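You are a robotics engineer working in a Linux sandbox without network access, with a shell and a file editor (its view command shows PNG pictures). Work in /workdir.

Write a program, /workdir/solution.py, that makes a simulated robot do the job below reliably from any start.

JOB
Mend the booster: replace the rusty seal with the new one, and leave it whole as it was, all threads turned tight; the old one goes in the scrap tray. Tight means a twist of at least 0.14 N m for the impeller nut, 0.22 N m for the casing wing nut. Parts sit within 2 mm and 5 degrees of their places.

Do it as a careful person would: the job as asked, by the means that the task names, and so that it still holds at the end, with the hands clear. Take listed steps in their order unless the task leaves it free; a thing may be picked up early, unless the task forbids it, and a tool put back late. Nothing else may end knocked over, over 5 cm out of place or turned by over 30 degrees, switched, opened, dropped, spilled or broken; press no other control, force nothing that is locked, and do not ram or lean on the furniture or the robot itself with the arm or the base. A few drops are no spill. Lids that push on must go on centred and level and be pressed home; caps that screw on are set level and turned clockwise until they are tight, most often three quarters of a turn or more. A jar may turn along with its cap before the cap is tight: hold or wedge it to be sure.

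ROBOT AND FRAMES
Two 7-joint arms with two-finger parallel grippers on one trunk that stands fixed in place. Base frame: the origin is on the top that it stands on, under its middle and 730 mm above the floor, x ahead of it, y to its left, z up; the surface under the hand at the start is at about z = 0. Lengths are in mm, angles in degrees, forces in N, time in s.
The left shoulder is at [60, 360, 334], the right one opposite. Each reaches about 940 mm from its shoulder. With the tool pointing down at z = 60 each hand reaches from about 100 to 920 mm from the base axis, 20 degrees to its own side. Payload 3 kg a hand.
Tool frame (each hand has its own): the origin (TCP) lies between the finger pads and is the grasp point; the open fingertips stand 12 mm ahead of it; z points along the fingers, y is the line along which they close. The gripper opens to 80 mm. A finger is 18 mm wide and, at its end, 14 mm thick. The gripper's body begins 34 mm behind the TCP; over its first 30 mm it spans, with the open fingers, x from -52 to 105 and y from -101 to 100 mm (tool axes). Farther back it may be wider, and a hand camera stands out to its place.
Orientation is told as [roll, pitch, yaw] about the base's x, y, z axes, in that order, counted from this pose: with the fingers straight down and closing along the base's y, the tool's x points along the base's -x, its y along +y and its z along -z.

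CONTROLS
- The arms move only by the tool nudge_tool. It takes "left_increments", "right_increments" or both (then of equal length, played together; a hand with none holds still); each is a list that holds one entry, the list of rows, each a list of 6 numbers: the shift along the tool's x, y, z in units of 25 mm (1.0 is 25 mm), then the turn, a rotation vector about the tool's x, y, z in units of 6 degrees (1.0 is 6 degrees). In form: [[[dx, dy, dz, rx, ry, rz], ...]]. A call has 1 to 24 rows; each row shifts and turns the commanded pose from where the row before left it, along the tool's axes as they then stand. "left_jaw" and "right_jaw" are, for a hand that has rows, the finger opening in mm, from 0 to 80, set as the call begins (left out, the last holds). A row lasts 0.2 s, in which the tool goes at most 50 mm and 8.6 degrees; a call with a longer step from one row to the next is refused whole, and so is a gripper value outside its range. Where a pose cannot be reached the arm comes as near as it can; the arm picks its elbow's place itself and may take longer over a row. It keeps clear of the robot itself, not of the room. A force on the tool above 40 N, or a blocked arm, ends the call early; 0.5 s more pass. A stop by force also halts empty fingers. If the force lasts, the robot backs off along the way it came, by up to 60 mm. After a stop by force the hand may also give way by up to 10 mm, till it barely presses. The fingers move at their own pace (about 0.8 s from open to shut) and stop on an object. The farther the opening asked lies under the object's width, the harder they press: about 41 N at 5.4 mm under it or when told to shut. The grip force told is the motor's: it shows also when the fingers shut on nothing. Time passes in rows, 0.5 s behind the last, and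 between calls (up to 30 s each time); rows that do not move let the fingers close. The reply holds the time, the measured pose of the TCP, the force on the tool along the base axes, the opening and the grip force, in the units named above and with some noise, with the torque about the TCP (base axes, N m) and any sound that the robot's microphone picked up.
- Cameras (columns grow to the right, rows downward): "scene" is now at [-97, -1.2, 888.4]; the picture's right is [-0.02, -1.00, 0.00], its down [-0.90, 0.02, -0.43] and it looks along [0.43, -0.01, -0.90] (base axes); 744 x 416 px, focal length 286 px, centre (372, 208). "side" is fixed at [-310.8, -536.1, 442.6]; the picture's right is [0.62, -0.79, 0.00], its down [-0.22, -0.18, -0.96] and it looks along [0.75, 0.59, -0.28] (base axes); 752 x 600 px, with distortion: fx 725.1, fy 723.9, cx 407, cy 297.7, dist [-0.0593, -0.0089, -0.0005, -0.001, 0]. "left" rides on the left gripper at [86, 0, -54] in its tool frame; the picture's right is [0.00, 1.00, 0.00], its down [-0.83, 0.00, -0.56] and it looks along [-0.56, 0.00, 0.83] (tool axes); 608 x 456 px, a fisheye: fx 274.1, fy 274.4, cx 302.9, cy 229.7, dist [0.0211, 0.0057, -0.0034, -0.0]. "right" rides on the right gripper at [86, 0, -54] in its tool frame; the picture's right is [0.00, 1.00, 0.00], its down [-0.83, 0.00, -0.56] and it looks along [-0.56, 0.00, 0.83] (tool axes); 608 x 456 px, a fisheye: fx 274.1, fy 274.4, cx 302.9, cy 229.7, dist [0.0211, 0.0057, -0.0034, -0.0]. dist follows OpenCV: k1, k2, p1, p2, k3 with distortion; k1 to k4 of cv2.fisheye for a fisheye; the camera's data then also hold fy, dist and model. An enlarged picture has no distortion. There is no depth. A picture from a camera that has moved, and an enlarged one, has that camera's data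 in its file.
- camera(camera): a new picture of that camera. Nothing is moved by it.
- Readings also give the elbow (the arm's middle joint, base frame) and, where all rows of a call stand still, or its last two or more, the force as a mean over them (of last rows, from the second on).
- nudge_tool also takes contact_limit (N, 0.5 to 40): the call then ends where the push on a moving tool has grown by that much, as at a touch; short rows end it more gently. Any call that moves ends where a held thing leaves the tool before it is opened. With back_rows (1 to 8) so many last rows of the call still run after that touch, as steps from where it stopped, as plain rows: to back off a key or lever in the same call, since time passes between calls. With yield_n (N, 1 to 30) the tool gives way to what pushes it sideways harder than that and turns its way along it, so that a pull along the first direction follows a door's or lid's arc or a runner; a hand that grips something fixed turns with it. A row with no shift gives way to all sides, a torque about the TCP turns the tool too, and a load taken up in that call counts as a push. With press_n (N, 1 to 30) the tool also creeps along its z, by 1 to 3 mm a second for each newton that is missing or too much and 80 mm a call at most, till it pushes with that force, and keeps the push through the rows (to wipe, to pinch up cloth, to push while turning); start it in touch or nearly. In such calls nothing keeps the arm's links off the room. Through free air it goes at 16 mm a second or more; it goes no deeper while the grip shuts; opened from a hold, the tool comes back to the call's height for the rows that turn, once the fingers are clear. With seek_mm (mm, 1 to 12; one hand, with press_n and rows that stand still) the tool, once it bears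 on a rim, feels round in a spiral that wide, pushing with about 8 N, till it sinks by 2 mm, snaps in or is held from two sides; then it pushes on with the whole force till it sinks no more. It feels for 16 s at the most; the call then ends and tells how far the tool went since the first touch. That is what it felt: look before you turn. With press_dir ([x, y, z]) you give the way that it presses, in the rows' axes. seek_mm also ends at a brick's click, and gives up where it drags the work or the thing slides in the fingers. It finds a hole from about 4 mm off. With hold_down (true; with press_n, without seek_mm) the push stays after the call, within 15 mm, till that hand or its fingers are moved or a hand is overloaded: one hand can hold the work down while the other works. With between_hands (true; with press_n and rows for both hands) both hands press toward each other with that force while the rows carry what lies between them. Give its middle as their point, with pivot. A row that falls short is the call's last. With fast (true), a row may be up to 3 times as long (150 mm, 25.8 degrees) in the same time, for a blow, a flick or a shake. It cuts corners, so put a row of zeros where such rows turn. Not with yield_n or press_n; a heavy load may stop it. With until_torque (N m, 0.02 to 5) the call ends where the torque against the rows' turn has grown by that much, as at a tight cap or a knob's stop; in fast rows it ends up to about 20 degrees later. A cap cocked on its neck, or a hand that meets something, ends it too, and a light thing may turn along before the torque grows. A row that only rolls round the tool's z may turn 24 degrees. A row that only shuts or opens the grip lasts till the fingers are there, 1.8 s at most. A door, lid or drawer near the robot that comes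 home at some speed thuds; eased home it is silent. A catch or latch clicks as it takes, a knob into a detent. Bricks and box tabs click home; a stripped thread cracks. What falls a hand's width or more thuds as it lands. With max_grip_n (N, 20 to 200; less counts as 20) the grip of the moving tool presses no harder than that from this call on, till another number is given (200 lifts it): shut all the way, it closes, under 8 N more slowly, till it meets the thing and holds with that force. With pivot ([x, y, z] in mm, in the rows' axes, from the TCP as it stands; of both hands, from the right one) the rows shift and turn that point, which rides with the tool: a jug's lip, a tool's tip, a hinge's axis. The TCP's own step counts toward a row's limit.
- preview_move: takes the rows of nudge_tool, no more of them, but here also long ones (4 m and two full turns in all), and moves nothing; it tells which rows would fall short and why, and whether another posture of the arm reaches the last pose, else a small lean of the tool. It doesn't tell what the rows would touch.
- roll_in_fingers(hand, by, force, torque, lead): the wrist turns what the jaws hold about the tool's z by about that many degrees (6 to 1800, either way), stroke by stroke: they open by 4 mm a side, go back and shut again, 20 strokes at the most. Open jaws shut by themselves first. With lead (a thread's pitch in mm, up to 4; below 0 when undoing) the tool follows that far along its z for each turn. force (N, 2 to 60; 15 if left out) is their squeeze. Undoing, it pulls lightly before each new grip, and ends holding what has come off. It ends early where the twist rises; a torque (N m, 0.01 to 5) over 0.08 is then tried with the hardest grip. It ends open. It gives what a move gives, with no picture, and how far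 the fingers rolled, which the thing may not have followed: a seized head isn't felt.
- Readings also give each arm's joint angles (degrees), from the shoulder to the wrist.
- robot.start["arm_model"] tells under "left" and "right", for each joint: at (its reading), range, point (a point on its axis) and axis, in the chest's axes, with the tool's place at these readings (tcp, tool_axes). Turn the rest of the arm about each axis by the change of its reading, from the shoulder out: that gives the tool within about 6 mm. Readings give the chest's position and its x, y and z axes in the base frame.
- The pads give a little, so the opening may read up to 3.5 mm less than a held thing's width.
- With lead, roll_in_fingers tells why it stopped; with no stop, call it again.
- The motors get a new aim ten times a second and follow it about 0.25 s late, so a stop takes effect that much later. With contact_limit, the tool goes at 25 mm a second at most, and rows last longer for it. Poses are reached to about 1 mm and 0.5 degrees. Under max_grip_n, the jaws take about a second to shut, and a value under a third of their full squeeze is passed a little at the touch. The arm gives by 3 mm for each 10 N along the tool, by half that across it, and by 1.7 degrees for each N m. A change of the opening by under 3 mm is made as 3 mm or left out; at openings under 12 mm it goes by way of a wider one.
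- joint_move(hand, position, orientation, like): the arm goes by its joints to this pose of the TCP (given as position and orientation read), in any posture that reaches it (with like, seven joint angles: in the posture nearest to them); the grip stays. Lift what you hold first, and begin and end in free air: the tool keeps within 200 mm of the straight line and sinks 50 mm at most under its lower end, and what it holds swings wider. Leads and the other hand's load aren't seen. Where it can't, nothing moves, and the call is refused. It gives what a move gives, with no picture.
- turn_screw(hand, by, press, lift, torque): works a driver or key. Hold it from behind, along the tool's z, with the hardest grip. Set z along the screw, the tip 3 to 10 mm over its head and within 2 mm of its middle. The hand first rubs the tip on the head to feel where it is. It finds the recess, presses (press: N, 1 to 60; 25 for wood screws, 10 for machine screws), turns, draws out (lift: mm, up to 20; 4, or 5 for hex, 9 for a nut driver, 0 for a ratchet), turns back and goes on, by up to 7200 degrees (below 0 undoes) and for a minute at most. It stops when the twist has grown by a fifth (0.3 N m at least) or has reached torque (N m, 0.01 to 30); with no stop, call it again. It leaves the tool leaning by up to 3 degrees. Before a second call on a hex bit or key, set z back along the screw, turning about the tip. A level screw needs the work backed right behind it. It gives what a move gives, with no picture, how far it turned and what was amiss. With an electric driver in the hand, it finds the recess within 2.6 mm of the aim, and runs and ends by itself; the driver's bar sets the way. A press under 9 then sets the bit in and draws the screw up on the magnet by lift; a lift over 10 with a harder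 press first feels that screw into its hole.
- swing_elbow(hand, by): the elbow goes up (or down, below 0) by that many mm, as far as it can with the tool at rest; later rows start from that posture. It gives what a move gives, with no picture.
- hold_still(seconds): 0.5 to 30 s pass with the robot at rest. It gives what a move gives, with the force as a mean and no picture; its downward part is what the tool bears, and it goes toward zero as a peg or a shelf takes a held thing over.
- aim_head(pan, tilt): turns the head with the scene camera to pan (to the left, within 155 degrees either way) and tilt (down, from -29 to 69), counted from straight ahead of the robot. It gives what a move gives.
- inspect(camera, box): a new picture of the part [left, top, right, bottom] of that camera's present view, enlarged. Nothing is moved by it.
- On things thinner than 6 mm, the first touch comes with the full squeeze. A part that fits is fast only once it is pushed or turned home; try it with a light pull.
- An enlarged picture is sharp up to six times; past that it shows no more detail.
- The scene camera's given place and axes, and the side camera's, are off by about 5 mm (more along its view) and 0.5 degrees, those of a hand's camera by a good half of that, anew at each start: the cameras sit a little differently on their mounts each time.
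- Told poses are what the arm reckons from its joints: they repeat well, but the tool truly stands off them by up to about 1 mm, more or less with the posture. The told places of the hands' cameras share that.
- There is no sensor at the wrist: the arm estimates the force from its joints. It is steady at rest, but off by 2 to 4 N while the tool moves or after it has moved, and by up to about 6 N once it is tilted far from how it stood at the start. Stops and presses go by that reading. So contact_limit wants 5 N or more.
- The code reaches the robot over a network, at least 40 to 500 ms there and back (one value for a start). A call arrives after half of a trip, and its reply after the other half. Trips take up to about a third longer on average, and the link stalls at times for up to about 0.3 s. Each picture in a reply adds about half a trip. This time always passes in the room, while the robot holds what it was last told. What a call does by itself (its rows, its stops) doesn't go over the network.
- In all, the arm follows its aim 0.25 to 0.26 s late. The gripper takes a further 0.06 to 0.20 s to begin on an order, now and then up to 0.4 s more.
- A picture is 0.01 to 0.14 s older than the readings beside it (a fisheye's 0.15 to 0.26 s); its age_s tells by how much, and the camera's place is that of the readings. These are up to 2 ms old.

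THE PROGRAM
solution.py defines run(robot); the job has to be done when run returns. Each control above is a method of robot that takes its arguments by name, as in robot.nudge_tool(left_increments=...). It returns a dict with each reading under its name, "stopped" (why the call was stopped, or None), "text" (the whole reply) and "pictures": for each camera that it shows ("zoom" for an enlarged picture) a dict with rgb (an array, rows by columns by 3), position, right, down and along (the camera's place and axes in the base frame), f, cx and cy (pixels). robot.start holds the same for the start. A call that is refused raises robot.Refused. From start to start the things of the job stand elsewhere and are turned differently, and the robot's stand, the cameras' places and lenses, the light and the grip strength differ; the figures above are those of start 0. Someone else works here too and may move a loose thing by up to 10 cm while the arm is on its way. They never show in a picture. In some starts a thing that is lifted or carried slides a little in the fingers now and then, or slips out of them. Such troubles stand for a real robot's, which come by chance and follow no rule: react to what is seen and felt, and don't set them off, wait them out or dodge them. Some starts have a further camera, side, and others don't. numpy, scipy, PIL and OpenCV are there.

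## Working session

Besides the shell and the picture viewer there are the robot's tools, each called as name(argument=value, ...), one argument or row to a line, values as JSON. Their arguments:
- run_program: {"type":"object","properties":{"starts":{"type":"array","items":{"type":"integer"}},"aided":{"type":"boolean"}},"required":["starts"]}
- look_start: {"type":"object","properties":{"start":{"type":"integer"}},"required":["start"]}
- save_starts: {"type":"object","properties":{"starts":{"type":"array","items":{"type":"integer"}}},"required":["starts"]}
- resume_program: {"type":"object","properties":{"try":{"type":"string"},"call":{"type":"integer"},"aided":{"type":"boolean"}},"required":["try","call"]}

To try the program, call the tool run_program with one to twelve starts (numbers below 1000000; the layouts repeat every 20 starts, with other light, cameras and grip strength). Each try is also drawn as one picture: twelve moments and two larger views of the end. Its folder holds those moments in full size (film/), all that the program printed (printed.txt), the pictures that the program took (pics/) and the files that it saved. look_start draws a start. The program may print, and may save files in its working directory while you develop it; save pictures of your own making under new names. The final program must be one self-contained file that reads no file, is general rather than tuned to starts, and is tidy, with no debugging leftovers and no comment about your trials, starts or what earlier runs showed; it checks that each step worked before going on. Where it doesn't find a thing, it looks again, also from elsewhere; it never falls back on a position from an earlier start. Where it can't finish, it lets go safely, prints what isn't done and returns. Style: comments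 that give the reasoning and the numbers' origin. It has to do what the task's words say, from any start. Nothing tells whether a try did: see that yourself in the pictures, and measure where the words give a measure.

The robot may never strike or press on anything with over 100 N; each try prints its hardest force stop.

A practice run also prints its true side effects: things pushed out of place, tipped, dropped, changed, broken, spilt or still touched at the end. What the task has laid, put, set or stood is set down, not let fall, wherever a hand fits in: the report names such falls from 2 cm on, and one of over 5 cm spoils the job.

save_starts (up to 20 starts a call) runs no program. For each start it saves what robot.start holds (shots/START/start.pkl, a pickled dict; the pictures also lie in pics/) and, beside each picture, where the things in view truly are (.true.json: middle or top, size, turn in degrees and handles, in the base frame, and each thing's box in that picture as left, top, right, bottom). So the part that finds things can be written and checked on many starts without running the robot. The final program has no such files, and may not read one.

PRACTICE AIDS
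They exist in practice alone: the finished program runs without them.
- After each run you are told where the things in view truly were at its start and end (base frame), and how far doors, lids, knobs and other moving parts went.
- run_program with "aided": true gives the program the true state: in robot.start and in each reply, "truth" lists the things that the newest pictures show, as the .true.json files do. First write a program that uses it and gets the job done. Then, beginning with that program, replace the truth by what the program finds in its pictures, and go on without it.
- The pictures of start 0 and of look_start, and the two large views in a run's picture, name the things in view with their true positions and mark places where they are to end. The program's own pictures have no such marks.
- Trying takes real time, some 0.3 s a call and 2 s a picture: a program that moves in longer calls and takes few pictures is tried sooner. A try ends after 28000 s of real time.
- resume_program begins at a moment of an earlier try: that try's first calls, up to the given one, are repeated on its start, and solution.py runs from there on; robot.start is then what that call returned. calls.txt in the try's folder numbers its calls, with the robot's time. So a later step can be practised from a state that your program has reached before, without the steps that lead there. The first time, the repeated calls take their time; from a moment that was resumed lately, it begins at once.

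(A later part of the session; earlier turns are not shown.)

```bash
cd /workdir; cat > /tmp/a.py <<'E'
import json,pickle,glob,numpy as np,cv2
for s in range(20):
    d=pickle.load(open(f'shots/{s}/start.pkl','rb'))
    print('---',s,list(d['pictures']),d['left_position'],d['right_position'],d['head pan, tilt'],d['pictures']['scene']['rgb'].shape,d['pictures']['scene']['position'],d['pictures']['scene']['f'], d['pictures']['left']['rgb'].shape, d['pictures']['left']['f'],d['pictures']['left'].get('model'), d['chest position'])
    seen=[]
    for f in sorted(glob.glob(f'shots/{s}/pics/*.true.json')):
        for t in json.load(open(f))['things']:
            t.pop('box',None)
            if t not in seen: seen.append(t);print('   ',t)
ims=[cv2.resize(cv2.imread(f'shots/{s}/pics/000_scene.png'),(744,416)) for s in range(20)]
for k in range(3):
    sub=ims[k*8:k*8+8]
    cv2.imwrite(f'/tmp/m{k}.png',np.vstack([np.hstack(sub[i:i+2]) for i in range(0,len(sub),2)]))
d=pickle.load(open(f'shots/0/start.pkl','rb'))
print({k:v for k,v in d.items() if k!='pictures'})
E
python3 /tmp/a.py
```

```text
--- 0 ['scene', 'right', 'left', 'side'] [549.9, 335.9, 356.5] [621.2, -272.5, 328.3] [-1.1, 64.4] (416, 744, 3) [-97.   -1.2 888.4] 285.8 (456, 608, 3) 274.1 fisheye [0.1, 0.0, 334.1]
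    {'name': 'new seal', 'centre': [329.0, 146.0, 8.0], 'size': [28.0, 28.0, 16.0], 'yaw': -34.0, 'tilt': 0, 'foot_top_z': [0.0, 16.0]}
    {'name': 'blue booster casing', 'centre': [294.0, 40.0, 116.0], 'size': [135.0, 103.0, 68.0], 'yaw': -90.0, 'tilt': 0, 'foot_top_z': [82.0, 150.0]}
    {'name': 'casing wing nut', 'centre': [305.0, 98.0, 137.0], 'size': [37.0, 16.0, 20.0], 'yaw': -90.0, 'tilt': 0, 'foot_top_z': [127.0, 146.0]}
    {'name': 'casing wing nut', 'centre': [305.0, -18.0, 137.0], 'size': [37.0, 16.0, 20.0], 'yaw': -90.0, 'tilt': 0, 'foot_top_z': [127.0, 146.0]}
    {'name': 'scrap tray', 'top': [281.0, -105.0, 4.0], 'size': [100.0, 80.0], 'yaw': 35.0}
    {'name': 'booster pump leaflet', 'centre': [537.0, 45.0, 133.0], 'size': [420.0, 193.0, 265.0], 'yaw': -99.0, 'tilt': 0, 'foot_top_z': [0.0, 265.0]}
--- 1 ['scene', 'right', 'left', 'side'] [599.0, 108.6, 398.8] [469.0, -345.4, 415.4] [2.1, 58.6] (416, 744, 3) [-89.9   2.6 895.2] 298.7 (456, 608, 3) 274.1 fisheye [0.0, 0.2, 333.9]
    {'name': 'new seal', 'centre': [380.0, -133.0, 8.0], 'size': [28.0, 28.0, 16.0], 'yaw': 30.0, 'tilt': 0, 'foot_top_z': [0.0, 16.0]}
    {'name': 'blue booster casing', 'centre': [293.0, -10.0, 116.0], 'size': [135.0, 103.0, 68.0], 'yaw': -90.0, 'tilt': 0, 'foot_top_z': [82.0, 150.0]}
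    {'name': 'impeller nut', 'centre': [305.0, -10.0, 125.0], 'size': [19.0, 22.0, 13.0], 'yaw': -90.0, 'tilt': 0, 'foot_top_z': [119.0, 132.0]}
    {'name': 'casing wing nut', 'centre': [305.0, 48.0, 137.0], 'size': [37.0, 16.0, 20.0], 'yaw': -90.0, 'tilt': 0, 'foot_top_z': [127.0, 146.0]}
    {'name': 'casing wing nut', 'centre': [305.0, -68.0, 137.0], 'size': [37.0, 16.0, 20.0], 'yaw': -90.0, 'tilt': 0, 'foot_top_z': [127.0, 146.0]}
    {'name': 'scrap tray', 'top': [285.0, -210.0, 4.0], 'size': [100.0, 80.0], 'yaw': -90.0}
    {'name': 'booster pump leaflet', 'centre': [581.0, 29.0, 133.0], 'size': [420.0, 193.0, 265.0], 'yaw': -96.0, 'tilt': 0, 'foot_top_z': [0.0, 265.0]}
--- 2 ['scene', 'right', 'left', 'side'] [600.2, 264.6, 351.3] [499.6, -156.1, 381.2] [8.9, 65.3] (416, 744, 3) [-99.    9.6 887.4] 288.1 (456, 608, 3) 274.1 fisheye [-0.1, 0.0, 333.8]
    {'name': 'new seal', 'centre': [169.0, 206.0, 8.0], 'size': [28.0, 28.0, 16.0], 'yaw': 99.0, 'tilt': 0, 'foot_top_z': [0.0, 16.0]}
    {'name': 'blue booster casing', 'centre': [293.0, 40.0, 116.0], 'size': [135.0, 103.0, 68.0], 'yaw': -90.0, 'tilt': 0, 'foot_top_z': [82.0, 150.0]}
    {'name': 'impeller nut', 'centre': [305.0, 40.0, 125.0], 'size': [19.0, 22.0, 13.0], 'yaw': -90.0, 'tilt': 0, 'foot_top_z': [119.0, 132.0]}
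    {'name': 'casing wing nut', 'centre': [305.0, 98.0, 137.0], 'size': [37.0, 16.0, 20.0], 'yaw': -90.0, 'tilt': 0, 'foot_top_z': [127.0, 146.0]}
    {'name': 'casing wing nut', 'centre': [305.0, -18.0, 137.0], 'size': [37.0, 16.0, 20.0], 'yaw': -90.0, 'tilt': 0, 'foot_top_z': [127.0, 146.0]}
    {'name': 'scrap tray', 'top': [285.0, -160.0, 4.0], 'size': [100.0, 80.0], 'yaw': -90.0}
    {'name': 'booster pump leaflet', 'centre': [586.0, -82.0, 133.0], 'size': [420.0, 193.0, 265.0], 'yaw': -85.0, 'tilt': 0, 'foot_top_z': [0.0, 265.0]}
    {'name': 'scrap tray', 'centre': [285.0, -160.0, 13.0], 'size': [110.0, 90.0, 26.0], 'yaw': -90.0, 'tilt': 0, 'foot_top_z': [0.0, 26.0]}
--- 3 ['scene', 'right', 'left', 'side'] [610.5, 248.5, 331.2] [613.7, -321.2, 394.8] [8.2, 65.4] (416, 744, 3) [-98.9   8.8 887.4] 328.0 (456, 608, 3) 274.1 fisheye [0.1, 0.1, 333.9]
    {'name': 'new seal', 'centre': [279.0, 171.0, 8.0], 'size': [28.0, 28.0, 16.0], 'yaw': 50.0, 'tilt': 0, 'foot_top_z': [0.0, 16.0]}
    {'name': 'closed pump impeller', 'centre': [255.0, -10.0, 113.0], 'size': [58.0, 58.0, 12.0], 'yaw': -90.0, 'tilt': 0, 'foot_top_z': [107.0, 119.0]}
    {'name': 'blue booster casing', 'centre': [243.0, -10.0, 116.0], 'size': [135.0, 103.0, 68.0], 'yaw': -90.0, 'tilt': 0, 'foot_top_z': [82.0, 150.0]}
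    {'name': 'impeller nut', 'centre': [255.0, -10.0, 125.0], 'size': [19.0, 22.0, 13.0], 'yaw': -90.0, 'tilt': 0, 'foot_top_z': [119.0, 132.0]}
    {'name': 'casing wing nut', 'centre': [255.0, 48.0, 137.0], 'size': [37.0, 16.0, 20.0], 'yaw': -90.0, 'tilt': 0, 'foot_top_z': [127.0, 146.0]}
    {'name': 'casing wing nut', 'centre': [255.0, -68.0, 137.0], 'size': [37.0, 16.0, 20.0], 'yaw': -90.0, 'tilt': 0, 'foot_top_z': [127.0, 146.0]}
    {'name': 'scrap tray', 'top': [235.0, -210.0, 4.0], 'size': [100.0, 80.0], 'yaw': -90.0}
    {'name': 'booster pump leaflet', 'centre': [495.0, 82.0, 133.0], 'size': [420.0, 193.0, 265.0], 'yaw': -110.0, 'tilt': 0, 'foot_top_z': [0.0, 265.0]}
--- 4 ['scene', 'right', 'left', 'side'] [604.4, 324.6, 385.8] [659.7, -159.4, 382.0] [15.0, 60.3] (416, 744, 3) [-94.2  17.5 893.1] 298.8 (456, 608, 3) 274.1 fisheye [0.0, -0.2, 334.1]
    {'name': 'new seal', 'centre': [143.0, 265.0, 8.0], 'size': [28.0, 28.0, 16.0], 'yaw': 28.0, 'tilt': 0, 'foot_top_z': [0.0, 16.0]}
    {'name': 'blue booster casing', 'centre': [293.0, 40.0, 116.0], 'size': [135.0, 103.0, 68.0], 'yaw': -90.0, 'tilt': 0, 'foot_top_z': [82.0, 150.0]}
    {'name': 'casing wing nut', 'centre': [305.0, 98.0, 137.0], 'size': [37.0, 16.0, 20.0], 'yaw': -90.0, 'tilt': 0, 'foot_top_z': [127.0, 146.0]}
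    {'name': 'casing wing nut', 'centre': [305.0, -18.0, 137.0], 'size': [37.0, 16.0, 20.0], 'yaw': -90.0, 'tilt': 0, 'foot_top_z': [127.0, 146.0]}
    {'name': 'scrap tray', 'top': [285.0, -160.0, 4.0], 'size': [100.0, 80.0], 'yaw': -90.0}
    {'name': 'booster pump leaflet', 'centre': [545.0, 5.0, 133.0], 'size': [420.0, 193.0, 265.0], 'yaw': -95.0, 'tilt': 0, 'foot_top_z': [0.0, 265.0]}
--- 5 ['scene', 'right', 'left', 'side'] [536.0, 361.2, 375.7] [562.4, -14.1, 326.2] [-3.7, 59.5] (416, 744, 3) [-91.1  -4.5 894. ] 267.2 (456, 608, 3) 274.1 fisheye [-0.1, 0.1, 334.0]
    {'name': 'new seal', 'centre': [183.0, 200.0, 8.0], 'size': [28.0, 28.0, 16.0], 'yaw': 169.0, 'tilt': 0, 'foot_top_z': [0.0, 16.0]}
    {'name': 'blue booster casing', 'centre': [243.0, 90.0, 116.0], 'size': [135.0, 103.0, 68.0], 'yaw': -90.0, 'tilt': 0, 'foot_top_z': [82.0, 150.0]}
    {'name': 'casing wing nut', 'centre': [255.0, 148.0, 137.0], 'size': [37.0, 16.0, 20.0], 'yaw': -90.0, 'tilt': 0, 'foot_top_z': [127.0, 146.0]}
    {'name': 'casing wing nut', 'centre': [255.0, 32.0, 137.0], 'size': [37.0, 16.0, 20.0], 'yaw': -90.0, 'tilt': 0, 'foot_top_z': [127.0, 146.0]}
    {'name': 'scrap tray', 'top': [303.0, -55.0, 4.0], 'size': [100.0, 80.0], 'yaw': 18.0}
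    {'name': 'booster pump leaflet', 'centre': [527.0, 169.0, 133.0], 'size': [420.0, 193.0, 265.0], 'yaw': -82.0, 'tilt': 0, 'foot_top_z': [0.0, 265.0]}
    {'name': 'scrap tray', 'centre': [303.0, -55.0, 13.0], 'size': [110.0, 90.0, 26.0], 'yaw': 18.0, 'tilt': 0, 'foot_top_z': [0.0, 26.0]}
--- 6 ['scene', 'right', 'left', 'side'] [612.3, 179.8, 412.5] [552.2, -379.9, 422.2] [7.1, 59.9] (416, 744, 3) [-92.    8.5 893.5] 266.5 (456, 608, 3) 274.1 fisheye [0.2, -0.1, 334.1]
    {'name': 'new seal', 'centre': [276.0, 75.0, 8.0], 'size': [28.0, 28.0, 16.0], 'yaw': 51.0, 'tilt': 0, 'foot_top_z': [0.0, 16.0]}
    {'name': 'closed pump impeller', 'centre': [305.0, -60.0, 113.0], 'size': [58.0, 58.0, 12.0], 'yaw': -90.0, 'tilt': 0, 'foot_top_z': [107.0, 119.0]}
    {'name': 'blue booster casing', 'centre': [293.0, -60.0, 116.0], 'size': [135.0, 103.0, 68.0], 'yaw': -90.0, 'tilt': 0, 'foot_top_z': [82.0, 150.0]}
    {'name': 'impeller nut', 'centre': [305.0, -60.0, 125.0], 'size': [19.0, 22.0, 13.0], 'yaw': -90.0, 'tilt': 0, 'foot_top_z': [119.0, 132.0]}
    {'name': 'casing wing nut', 'centre': [305.0, -2.0, 137.0], 'size': [37.0, 16.0, 20.0], 'yaw': -90.0, 'tilt': 0, 'foot_top_z': [127.0, 146.0]}
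    {'name': 'casing wing nut', 'centre': [305.0, -118.0, 137.0], 'size': [37.0, 16.0, 20.0], 'yaw': -90.0, 'tilt': 0, 'foot_top_z': [127.0, 146.0]}
    {'name': 'scrap tray', 'top': [188.0, -80.0, 4.0], 'size': [100.0, 80.0], 'yaw': 82.0}
    {'name': 'booster pump leaflet', 'centre': [596.0, 4.0, 133.0], 'size': [420.0, 193.0, 265.0], 'yaw': -90.0, 'tilt': 0, 'foot_top_z': [0.0, 265.0]}
--- 7 ['scene', 'right', 'left', 'side'] [359.6, 376.0, 421.6] [485.4, 12.0, 407.3] [23.0, 70.8] (416, 744, 3) [-109.9   21.3  881.9] 277.1 (456, 608, 3) 274.1 fisheye [-0.1, 0.3, 334.1]
    {'name': 'new seal', 'centre': [116.0, 212.0, 8.0], 'size': [28.0, 28.0, 16.0], 'yaw': -98.0, 'tilt': 0, 'foot_top_z': [0.0, 16.0]}
    {'name': 'blue booster casing', 'centre': [194.0, 90.0, 116.0], 'size': [135.0, 103.0, 68.0], 'yaw': -90.0, 'tilt': 0, 'foot_top_z': [82.0, 150.0]}
    {'name': 'impeller nut', 'centre': [205.0, 90.0, 125.0], 'size': [19.0, 22.0, 13.0], 'yaw': -90.0, 'tilt': 0, 'foot_top_z': [119.0, 132.0]}
    {'name': 'casing wing nut', 'centre': [205.0, 148.0, 137.0], 'size': [37.0, 16.0, 20.0], 'yaw': -90.0, 'tilt': 0, 'foot_top_z': [127.0, 146.0]}
    {'name': 'casing wing nut', 'centre': [205.0, 32.0, 137.0], 'size': [37.0, 16.0, 20.0], 'yaw': -90.0, 'tilt': 0, 'foot_top_z': [127.0, 146.0]}
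    {'name': 'scrap tray', 'top': [208.0, -55.0, 4.0], 'size': [100.0, 80.0], 'yaw': -126.0}
    {'name': 'booster pump leaflet', 'centre': [483.0, -28.0, 133.0], 'size': [420.0, 193.0, 265.0], 'yaw': -93.0, 'tilt': 0, 'foot_top_z': [0.0, 265.0]}
--- 8 ['scene', 'right', 'left', 'side'] [606.5, 190.1, 428.3] [557.5, -236.6, 404.4] [-14.6, 68.2] (416, 744, 3) [-103.9  -14.6  884.4] 284.1 (456, 608, 3) 274.1 fisheye [0.1, -0.0, 334.1]
    {'name': 'new seal', 'centre': [146.0, -10.0, 8.0], 'size': [28.0, 28.0, 16.0], 'yaw': 149.0, 'tilt': 0, 'foot_top_z': [0.0, 16.0]}
    {'name': 'blue booster casing', 'centre': [293.0, 40.0, 116.0], 'size': [135.0, 103.0, 68.0], 'yaw': -90.0, 'tilt': 0, 'foot_top_z': [82.0, 150.0]}
    {'name': 'impeller nut', 'centre': [305.0, 40.0, 125.0], 'size': [19.0, 22.0, 13.0], 'yaw': -90.0, 'tilt': 0, 'foot_top_z': [119.0, 132.0]}
    {'name': 'casing wing nut', 'centre': [305.0, 98.0, 137.0], 'size': [37.0, 16.0, 20.0], 'yaw': -90.0, 'tilt': 0, 'foot_top_z': [127.0, 146.0]}
    {'name': 'casing wing nut', 'centre': [305.0, -18.0, 137.0], 'size': [37.0, 16.0, 20.0], 'yaw': -90.0, 'tilt': 0, 'foot_top_z': [127.0, 146.0]}
    {'name': 'scrap tray', 'top': [327.0, -103.0, 4.0], 'size': [100.0, 80.0], 'yaw': 70.0}
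    {'name': 'booster pump leaflet', 'centre': [584.0, 97.0, 133.0], 'size': [420.0, 193.0, 265.0], 'yaw': -83.0, 'tilt': 0, 'foot_top_z': [0.0, 265.0]}
--- 9 ['scene', 'right', 'left', 'side'] [496.1, 317.0, 338.7] [607.3, -196.8, 348.2] [0.7, 66.2] (416, 744, 3) [-9.940e+01  8.000e-01  8.864e+02] 321.7 (456, 608, 3) 274.1 fisheye [0.0, 0.0, 333.9]
    {'name': 'new seal', 'centre': [253.0, 170.0, 8.0], 'size': [28.0, 28.0, 16.0], 'yaw': -162.0, 'tilt': 0, 'foot_top_z': [0.0, 16.0]}
    {'name': 'blue booster casing', 'centre': [244.0, 40.0, 116.0], 'size': [135.0, 103.0, 68.0], 'yaw': -90.0, 'tilt': 0, 'foot_top_z': [82.0, 150.0]}
    {'name': 'impeller nut', 'centre': [255.0, 40.0, 125.0], 'size': [19.0, 22.0, 13.0], 'yaw': -90.0, 'tilt': 0, 'foot_top_z': [119.0, 132.0]}
    {'name': 'casing wing nut', 'centre': [255.0, 98.0, 137.0], 'size': [37.0, 16.0, 20.0], 'yaw': -90.0, 'tilt': 0, 'foot_top_z': [127.0, 146.0]}
    {'name': 'casing wing nut', 'centre': [255.0, -18.0, 137.0], 'size': [37.0, 16.0, 20.0], 'yaw': -90.0, 'tilt': 0, 'foot_top_z': [127.0, 146.0]}
    {'name': 'scrap tray', 'top': [253.0, -102.0, 4.0], 'size': [100.0, 80.0], 'yaw': 93.0}
    {'name': 'booster pump leaflet', 'centre': [546.0, -22.0, 133.0], 'size': [420.0, 193.0, 265.0], 'yaw': -89.0, 'tilt': 0, 'foot_top_z': [0.0, 265.0]}
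--- 10 ['scene', 'right', 'left', 'side'] [502.4, 128.7, 428.7] [524.4, -310.0, 366.3] [-10.8, 69.6] (416, 744, 3) [-104.9  -10.5  883. ] 279.7 (456, 608, 3) 274.1 fisheye [-0.1, 0.1, 334.0]
    {'name': 'new seal', 'centre': [125.0, 119.0, 8.0], 'size': [28.0, 28.0, 16.0], 'yaw': -32.0, 'tilt': 0, 'foot_top_z': [0.0, 16.0]}
    {'name': 'blue booster casing', 'centre': [243.0, -10.0, 116.0], 'size': [135.0, 103.0, 68.0], 'yaw': -90.0, 'tilt': 0, 'foot_top_z': [82.0, 150.0]}
    {'name': 'impeller nut', 'centre': [255.0, -10.0, 125.0], 'size': [19.0, 22.0, 13.0], 'yaw': -90.0, 'tilt': 0, 'foot_top_z': [119.0, 132.0]}
    {'name': 'casing wing nut', 'centre': [255.0, 48.0, 137.0], 'size': [37.0, 16.0, 20.0], 'yaw': -90.0, 'tilt': 0, 'foot_top_z': [127.0, 146.0]}
    {'name': 'casing wing nut', 'centre': [255.0, -68.0, 137.0], 'size': [37.0, 16.0, 20.0], 'yaw': -90.0, 'tilt': 0, 'foot_top_z': [127.0, 146.0]}
    {'name': 'scrap tray', 'top': [258.0, -160.0, 4.0], 'size': [100.0, 80.0], 'yaw': -36.0}
    {'name': 'booster pump leaflet', 'centre': [494.0, -46.0, 133.0], 'size': [420.0, 193.0, 265.0], 'yaw': -83.0, 'tilt': 0, 'foot_top_z': [0.0, 265.0]}
--- 11 ['scene', 'right', 'left', 'side'] [612.9, 255.8, 364.7] [618.1, -264.2, 364.3] [7.1, 66.9] (416, 744, 3) [-100.7    7.4  885.8] 278.8 (456, 608, 3) 274.1 fisheye [0.0, 0.1, 333.9]
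    {'name': 'new seal', 'centre': [138.0, -4.0, 8.0], 'size': [28.0, 28.0, 16.0], 'yaw': 173.0, 'tilt': 0, 'foot_top_z': [0.0, 16.0]}
    {'name': 'blue booster casing', 'centre': [293.0, 40.0, 116.0], 'size': [135.0, 103.0, 68.0], 'yaw': -90.0, 'tilt': 0, 'foot_top_z': [82.0, 150.0]}
    {'name': 'casing wing nut', 'centre': [305.0, 98.0, 137.0], 'size': [37.0, 16.0, 20.0], 'yaw': -90.0, 'tilt': 0, 'foot_top_z': [127.0, 146.0]}
    {'name': 'casing wing nut', 'centre': [305.0, -18.0, 137.0], 'size': [37.0, 16.0, 20.0], 'yaw': -90.0, 'tilt': 0, 'foot_top_z': [127.0, 146.0]}
    {'name': 'scrap tray', 'top': [256.0, -85.0, 4.0], 'size': [100.0, 80.0], 'yaw': -173.0}
    {'name': 'booster pump leaflet', 'centre': [503.0, -89.0, 133.0], 'size': [420.0, 193.0, 265.0], 'yaw': -92.0, 'tilt': 0, 'foot_top_z': [0.0, 265.0]}
--- 12 ['scene', 'right', 'left', 'side'] [510.6, 418.3, 354.4] [602.5, -47.7, 360.9] [-17.2, 68.8] (416, 744, 3) [-105.4  -16.8  883.9] 322.7 (456, 608, 3) 274.1 fisheye [0.2, -0.1, 334.1]
    {'name': 'new seal', 'centre': [105.0, 128.0, 8.0], 'size': [28.0, 28.0, 16.0], 'yaw': -45.0, 'tilt': 0, 'foot_top_z': [0.0, 16.0]}
    {'name': 'blue booster casing', 'centre': [244.0, 90.0, 116.0], 'size': [135.0, 103.0, 68.0], 'yaw': -90.0, 'tilt': 0, 'foot_top_z': [82.0, 150.0]}
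    {'name': 'casing wing nut', 'centre': [255.0, 148.0, 137.0], 'size': [37.0, 16.0, 20.0], 'yaw': -90.0, 'tilt': 0, 'foot_top_z': [127.0, 146.0]}
    {'name': 'casing wing nut', 'centre': [255.0, 32.0, 137.0], 'size': [37.0, 16.0, 20.0], 'yaw': -90.0, 'tilt': 0, 'foot_top_z': [127.0, 146.0]}
    {'name': 'scrap tray', 'top': [238.0, -51.0, 4.0], 'size': [100.0, 80.0], 'yaw': 12.0}
    {'name': 'booster pump leaflet', 'centre': [465.0, -4.0, 133.0], 'size': [420.0, 193.0, 265.0], 'yaw': -84.0, 'tilt': 0, 'foot_top_z': [0.0, 265.0]}
--- 13 ['scene', 'right', 'left', 'side'] [482.2, 181.4, 402.7] [461.2, -262.4, 406.3] [-13.4, 67.1] (416, 744, 3) [-102.2  -13.7  885.5] 279.6 (456, 608, 3) 274.1 fisheye [-0.1, 0.2, 334.1]
    {'name': 'new seal', 'centre': [240.0, 118.0, 8.0], 'size': [28.0, 28.0, 16.0], 'yaw': -117.0, 'tilt': 0, 'foot_top_z': [0.0, 16.0]}
    {'name': 'blue booster casing', 'centre': [243.0, -10.0, 116.0], 'size': [135.0, 103.0, 68.0], 'yaw': -90.0, 'tilt': 0, 'foot_top_z': [82.0, 150.0]}
    {'name': 'impeller nut', 'centre': [255.0, -10.0, 125.0], 'size': [19.0, 22.0, 13.0], 'yaw': -90.0, 'tilt': 0, 'foot_top_z': [119.0, 132.0]}
    {'name': 'casing wing nut', 'centre': [255.0, 48.0, 137.0], 'size': [37.0, 16.0, 20.0], 'yaw': -90.0, 'tilt': 0, 'foot_top_z': [127.0, 146.0]}
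    {'name': 'casing wing nut', 'centre': [255.0, -68.0, 137.0], 'size': [37.0, 16.0, 20.0], 'yaw': -90.0, 'tilt': 0, 'foot_top_z': [127.0, 146.0]}
    {'name': 'scrap tray', 'top': [279.0, -159.0, 4.0], 'size': [100.0, 80.0], 'yaw': 53.0}
    {'name': 'booster pump leaflet', 'centre': [528.0, -110.0, 133.0], 'size': [420.0, 193.0, 265.0], 'yaw': -91.0, 'tilt': 0, 'foot_top_z': [0.0, 265.0]}
--- 14 ['scene', 'right', 'left', 'side'] [439.8, 269.9, 330.1] [620.2, -162.7, 327.2] [14.3, 64.0] (416, 744, 3) [-98.4  15.6 888.9] 303.9 (456, 608, 3) 274.1 fisheye [-0.1, -0.2, 334.1]
    {'name': 'new seal', 'centre': [428.0, 175.0, 8.0], 'size': [28.0, 28.0, 16.0], 'yaw': -164.0, 'tilt': 0, 'foot_top_z': [0.0, 16.0]}
    {'name': 'blue booster casing', 'centre': [293.0, 90.0, 116.0], 'size': [135.0, 103.0, 68.0], 'yaw': -90.0, 'tilt': 0, 'foot_top_z': [82.0, 150.0]}
    {'name': 'impeller nut', 'centre': [305.0, 90.0, 125.0], 'size': [19.0, 22.0, 13.0], 'yaw': -90.0, 'tilt': 0, 'foot_top_z': [119.0, 132.0]}
    {'name': 'casing wing nut', 'centre': [305.0, 148.0, 137.0], 'size': [37.0, 16.0, 20.0], 'yaw': -90.0, 'tilt': 0, 'foot_top_z': [127.0, 146.0]}
    {'name': 'casing wing nut', 'centre': [305.0, 32.0, 137.0], 'size': [37.0, 16.0, 20.0], 'yaw': -90.0, 'tilt': 0, 'foot_top_z': [127.0, 146.0]}
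    {'name': 'scrap tray', 'top': [324.0, -66.0, 4.0], 'size': [100.0, 80.0], 'yaw': -126.0}
    {'name': 'booster pump leaflet', 'centre': [596.0, 168.0, 133.0], 'size': [420.0, 193.0, 265.0], 'yaw': -97.0, 'tilt': 0, 'foot_top_z': [0.0, 265.0]}
    {'name': 'scrap tray', 'centre': [324.0, -66.0, 13.0], 'size': [110.0, 90.0, 26.0], 'yaw': -126.0, 'tilt': 0, 'foot_top_z': [0.0, 26.0]}
--- 15 ['scene', 'right', 'left', 'side'] [474.8, 198.4, 347.0] [491.4, -201.5, 378.7] [-17.5, 66.6] (416, 744, 3) [-100.   -18.9  879.3] 320.9 (456, 608, 3) 274.1 fisheye [-0.1, -0.2, 333.9]
    {'name': 'new seal', 'centre': [82.0, 62.0, 8.0], 'size': [28.0, 28.0, 16.0], 'yaw': 88.0, 'tilt': 0, 'foot_top_z': [0.0, 16.0]}
    {'name': 'blue booster casing', 'centre': [293.0, 40.0, 116.0], 'size': [135.0, 103.0, 68.0], 'yaw': -90.0, 'tilt': 0, 'foot_top_z': [82.0, 150.0]}
    {'name': 'impeller nut', 'centre': [305.0, 40.0, 125.0], 'size': [19.0, 22.0, 13.0], 'yaw': -90.0, 'tilt': 0, 'foot_top_z': [119.0, 132.0]}
    {'name': 'casing wing nut', 'centre': [305.0, 98.0, 137.0], 'size': [37.0, 16.0, 20.0], 'yaw': -90.0, 'tilt': 0, 'foot_top_z': [127.0, 146.0]}
    {'name': 'casing wing nut', 'centre': [305.0, -18.0, 137.0], 'size': [37.0, 16.0, 20.0], 'yaw': -90.0, 'tilt': 0, 'foot_top_z': [127.0, 146.0]}
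    {'name': 'scrap tray', 'top': [271.0, -99.0, 4.0], 'size': [100.0, 80.0], 'yaw': -144.0}
    {'name': 'booster pump leaflet', 'centre': [488.0, 70.0, 133.0], 'size': [420.0, 193.0, 265.0], 'yaw': -92.0, 'tilt': 0, 'foot_top_z': [0.0, 265.0]}
    {'name': 'scrap tray', 'centre': [271.0, -99.0, 13.0], 'size': [110.0, 90.0, 26.0], 'yaw': -144.0, 'tilt': 0, 'foot_top_z': [0.0, 26.0]}
--- 16 ['scene', 'right', 'left', 'side'] [459.5, 490.3, 349.4] [567.7, -5.2, 434.9] [19.6, 64.7] (416, 744, 3) [-101.1   21.   888.1] 295.3 (456, 608, 3) 274.1 fisheye [-0.0, 0.0, 333.9]
    {'name': 'new seal', 'centre': [313.0, 282.0, 8.0], 'size': [28.0, 28.0, 16.0], 'yaw': 51.0, 'tilt': 0, 'foot_top_z': [0.0, 16.0]}
    {'name': 'blue booster casing', 'centre': [294.0, 140.0, 116.0], 'size': [135.0, 103.0, 68.0], 'yaw': -90.0, 'tilt': 0, 'foot_top_z': [82.0, 150.0]}
    {'name': 'impeller nut', 'centre': [305.0, 140.0, 125.0], 'size': [19.0, 22.0, 13.0], 'yaw': -90.0, 'tilt': 0, 'foot_top_z': [119.0, 132.0]}
    {'name': 'casing wing nut', 'centre': [305.0, 198.0, 137.0], 'size': [37.0, 16.0, 20.0], 'yaw': -90.0, 'tilt': 0, 'foot_top_z': [127.0, 146.0]}
    {'name': 'casing wing nut', 'centre': [305.0, 82.0, 137.0], 'size': [37.0, 16.0, 20.0], 'yaw': -90.0, 'tilt': 0, 'foot_top_z': [127.0, 146.0]}
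    {'name': 'scrap tray', 'top': [273.0, 2.0, 4.0], 'size': [100.0, 80.0], 'yaw': -11.0}
    {'name': 'booster pump leaflet', 'centre': [552.0, 156.0, 133.0], 'size': [420.0, 193.0, 265.0], 'yaw': -75.0, 'tilt': 0, 'foot_top_z': [0.0, 265.0]}
--- 17 ['scene', 'right', 'left', 'side'] [576.9, 118.2, 342.6] [456.6, -339.2, 401.1] [-0.2, 64.0] (416, 744, 3) [-9.650e+01 -2.000e-01  8.889e+02] 258.7 (456, 608, 3) 274.1 fisheye [-0.0, -0.1, 333.9]
    {'name': 'new seal', 'centre': [423.0, -110.0, 8.0], 'size': [28.0, 28.0, 16.0], 'yaw': -15.0, 'tilt': 0, 'foot_top_z': [0.0, 16.0]}
    {'name': 'blue booster casing', 'centre': [293.0, -10.0, 116.0], 'size': [135.0, 103.0, 68.0], 'yaw': -90.0, 'tilt': 0, 'foot_top_z': [82.0, 150.0]}
    {'name': 'impeller nut', 'centre': [305.0, -10.0, 125.0], 'size': [19.0, 22.0, 13.0], 'yaw': -90.0, 'tilt': 0, 'foot_top_z': [119.0, 132.0]}
    {'name': 'casing wing nut', 'centre': [305.0, 48.0, 137.0], 'size': [37.0, 16.0, 20.0], 'yaw': -90.0, 'tilt': 0, 'foot_top_z': [127.0, 146.0]}
    {'name': 'casing wing nut', 'centre': [305.0, -68.0, 137.0], 'size': [37.0, 16.0, 20.0], 'yaw': -90.0, 'tilt': 0, 'foot_top_z': [127.0, 146.0]}
    {'name': 'scrap tray', 'top': [316.0, -159.0, 4.0], 'size': [100.0, 80.0], 'yaw': -130.0}
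    {'name': 'booster pump leaflet', 'centre': [595.0, 47.0, 133.0], 'size': [420.0, 193.0, 265.0], 'yaw': -82.0, 'tilt': 0, 'foot_top_z': [0.0, 265.0]}
--- 18 ['scene', 'right', 'left', 'side'] [550.4, 175.1, 376.0] [467.0, -374.7, 379.8] [-5.1, 69.5] (416, 744, 3) [-104.1   -5.   883.1] 285.4 (456, 608, 3) 274.1 fisheye [0.0, 0.2, 334.3]
    {'name': 'new seal', 'centre': [103.0, 55.0, 8.0], 'size': [28.0, 28.0, 16.0], 'yaw': 4.0, 'tilt': 0, 'foot_top_z': [0.0, 16.0]}
    {'name': 'blue booster casing', 'centre': [243.0, -10.0, 116.0], 'size': [135.0, 103.0, 68.0], 'yaw': -90.0, 'tilt': 0, 'foot_top_z': [82.0, 150.0]}
    {'name': 'casing wing nut', 'centre': [255.0, 48.0, 137.0], 'size': [37.0, 16.0, 20.0], 'yaw': -90.0, 'tilt': 0, 'foot_top_z': [127.0, 146.0]}
    {'name': 'casing wing nut', 'centre': [255.0, -68.0, 137.0], 'size': [37.0, 16.0, 20.0], 'yaw': -90.0, 'tilt': 0, 'foot_top_z': [127.0, 146.0]}
    {'name': 'scrap tray', 'top': [235.0, -210.0, 4.0], 'size': [100.0, 80.0], 'yaw': -90.0}
    {'name': 'booster pump leaflet', 'centre': [538.0, -27.0, 133.0], 'size': [420.0, 193.0, 265.0], 'yaw': -82.0, 'tilt': 0, 'foot_top_z': [0.0, 265.0]}
--- 19 ['scene', 'right', 'left', 'side'] [605.5, 265.7, 397.4] [641.3, -270.0, 416.6] [-5.6, 63.5] (416, 744, 3) [-96.2  -6.2 889.5] 284.2 (456, 608, 3) 274.1 fisheye [0.1, -0.0, 334.1]
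    {'name': 'new seal', 'centre': [406.0, 152.0, 8.0], 'size': [28.0, 28.0, 16.0], 'yaw': -45.0, 'tilt': 0, 'foot_top_z': [0.0, 16.0]}
    {'name': 'blue booster casing', 'centre': [294.0, 40.0, 116.0], 'size': [135.0, 103.0, 68.0], 'yaw': -90.0, 'tilt': 0, 'foot_top_z': [82.0, 150.0]}
    {'name': 'casing wing nut', 'centre': [305.0, 98.0, 137.0], 'size': [37.0, 16.0, 20.0], 'yaw': -90.0, 'tilt': 0, 'foot_top_z': [127.0, 146.0]}
    {'name': 'casing wing nut', 'centre': [305.0, -18.0, 137.0], 'size': [37.0, 16.0, 20.0], 'yaw': -90.0, 'tilt': 0, 'foot_top_z': [127.0, 146.0]}
    {'name': 'scrap tray', 'top': [339.0, -108.0, 4.0], 'size': [100.0, 80.0], 'yaw': 69.0}
    {'name': 'booster pump leaflet', 'centre': [563.0, 102.0, 133.0], 'size': [420.0, 193.0, 265.0], 'yaw': -96.0, 'tilt': 0, 'foot_top_z': [0.0, 265.0]}
{'stopped': None, 'text': 'time_s: 0.0\nleft_position: [549.9, 335.9, 356.5]\nleft_orientation: [0.0, 0.0, 0.0]\nleft_ft_force: [-0.1, -0.3, -0.1]\nleft_moment: [0.02, -0.01, 0.0]\nleft_opening: 80.1\nleft_gripper_force: 0.0\nleft_joint angles: [1.0, -10.8, 1.7, 127.1, 0.4, 63.7, 2.5]\nleft_elbow: [82.0, 357.0, 659.9]\nright_position: [621.2, -272.5, 328.3]\nright_orientation: [0.0, 0.0, 0.0]\nright_ft_force: [0.2, -0.2, 0.1]\nright_moment: [0.01, 0.01, 0.02]\nright_opening: 80.1\nright_gripper_force: 0.0\nright_joint angles: [4.4, 3.7, 4.5, 114.6, -0.3, 61.7, 9.1]\nright_elbow: [160.9, -346.1, 644.1]\nchest position: [0.1, 0.0, 334.1]\nchest axes: [[1.0, -0.0002, 0.0], [0.0002, 1.0, 0.0], [0.0, 0.0, 1.0]]\nhead pan, tilt: [-1.1, 64.4]', 'time_s': 0.0, 'left_position': [549.9, 335.9, 356.5], 'left_orientation': [0.0, 0.0, 0.0], 'left_ft_force': [-0.1, -0.3, -0.1], 'left_moment': [0.02, -0.01, 0.0], 'left_opening': 80.1, 'left_gripper_force': 0.0, 'left_joint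 angles': [1.0, -10.8, 1.7, 127.1, 0.4, 63.7, 2.5], 'left_elbow': [82.0, 357.0, 659.9], 'right_position': [621.2, -272.5, 328.3], 'right_orientation': [0.0, 0.0, 0.0], 'right_ft_force': [0.2, -0.2, 0.1], 'right_moment': [0.01, 0.01, 0.02], 'right_opening': 80.1, 'right_gripper_force': 0.0, 'right_joint angles': [4.4, 3.7, 4.5, 114.6, -0.3, 61.7, 9.1], 'right_elbow': [160.9, -346.1, 644.1], 'chest position': [0.1, 0.0, 334.1], 'chest axes': [[1.0, -0.0002, 0.0], [0.0002, 1.0, 0.0], [0.0, 0.0, 1.0]], 'head pan, tilt': [-1.1, 64.4], 'arm_model': {'left': {'at': [0.97, -10.82, 1.74, 127.15, 0.35, 63.68, 2.52], 'range': [[-164.0, 164.0], [-99.0, 99.0], [-164.0, 164.0], [6.0, 174.0], [-164.0, 164.0], [-33.0, 179.0], [-209.0, 119.0]], 'point': [[60.0, 360.0, 0.0], [60.0, 360.0, 0.0], [0.7, 361.0, 310.4], [81.6, 357.1, 325.9], [462.0, 339.8, 229.5], [462.0, 339.8, 229.5], [549.9, 336.0, 122.5]], 'axis': [[0.0, 0.0, -1.0], [0.017, 0.9999, 0.0], [0.1877, -0.0032, -0.9822], [0.0468, 0.9989, 0.0057], [-0.8954, 0.0394, 0.4436], [0.0441, 0.999, 0.0002], [0.0002, -0.0002, 1.0]], 'slides': [False, False, False, False, False, False, False], 'tcp': [549.9, 336.0, 22.5], 'tool_axes': [[-1.0, 0.0002, 0.0002], [0.0002, 1.0, 0.0002], [-0.0002, 0.0002, -1.0]]}, 'right': {'at': [4.44, 3.66, 4.53, 114.57, -0.34, 61.74, 9.13], 'range': [[-164.0, 164.0], [-99.0, 99.0], [-164.0, 164.0], [6.0, 174.0], [-164.0, 164.0], [-33.0, 179.0], [-209.0, 119.0]], 'point': [[60.0, -360.0, 0.0], [60.0, -360.0, 0.0], [80.1, -358.4, 315.4], [161.4, -345.6, 310.1], [534.1, -286.3, 201.2], [534.1, -286.3, 201.2], [621.1, -272.4, 94.3]], 'axis': [[0.0, 0.0, 1.0], [-0.0774, 0.997, 0.0], [0.0636, 0.0049, 0.998], [-0.1557, 0.9878, 0.005], [0.87, 0.1395, -0.4729], [-0.1585, 0.9874, -0.0002], [0.0006, -0.0001, -1.0]], 'slides':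 [False, False, False, False, False, False, False], 'tcp': [621.1, -272.4, -5.7], 'tool_axes': [[-1.0, 0.0003, -0.0006], [0.0003, 1.0, -0.0001], [0.0006, -0.0001, -1.0]]}}}
```

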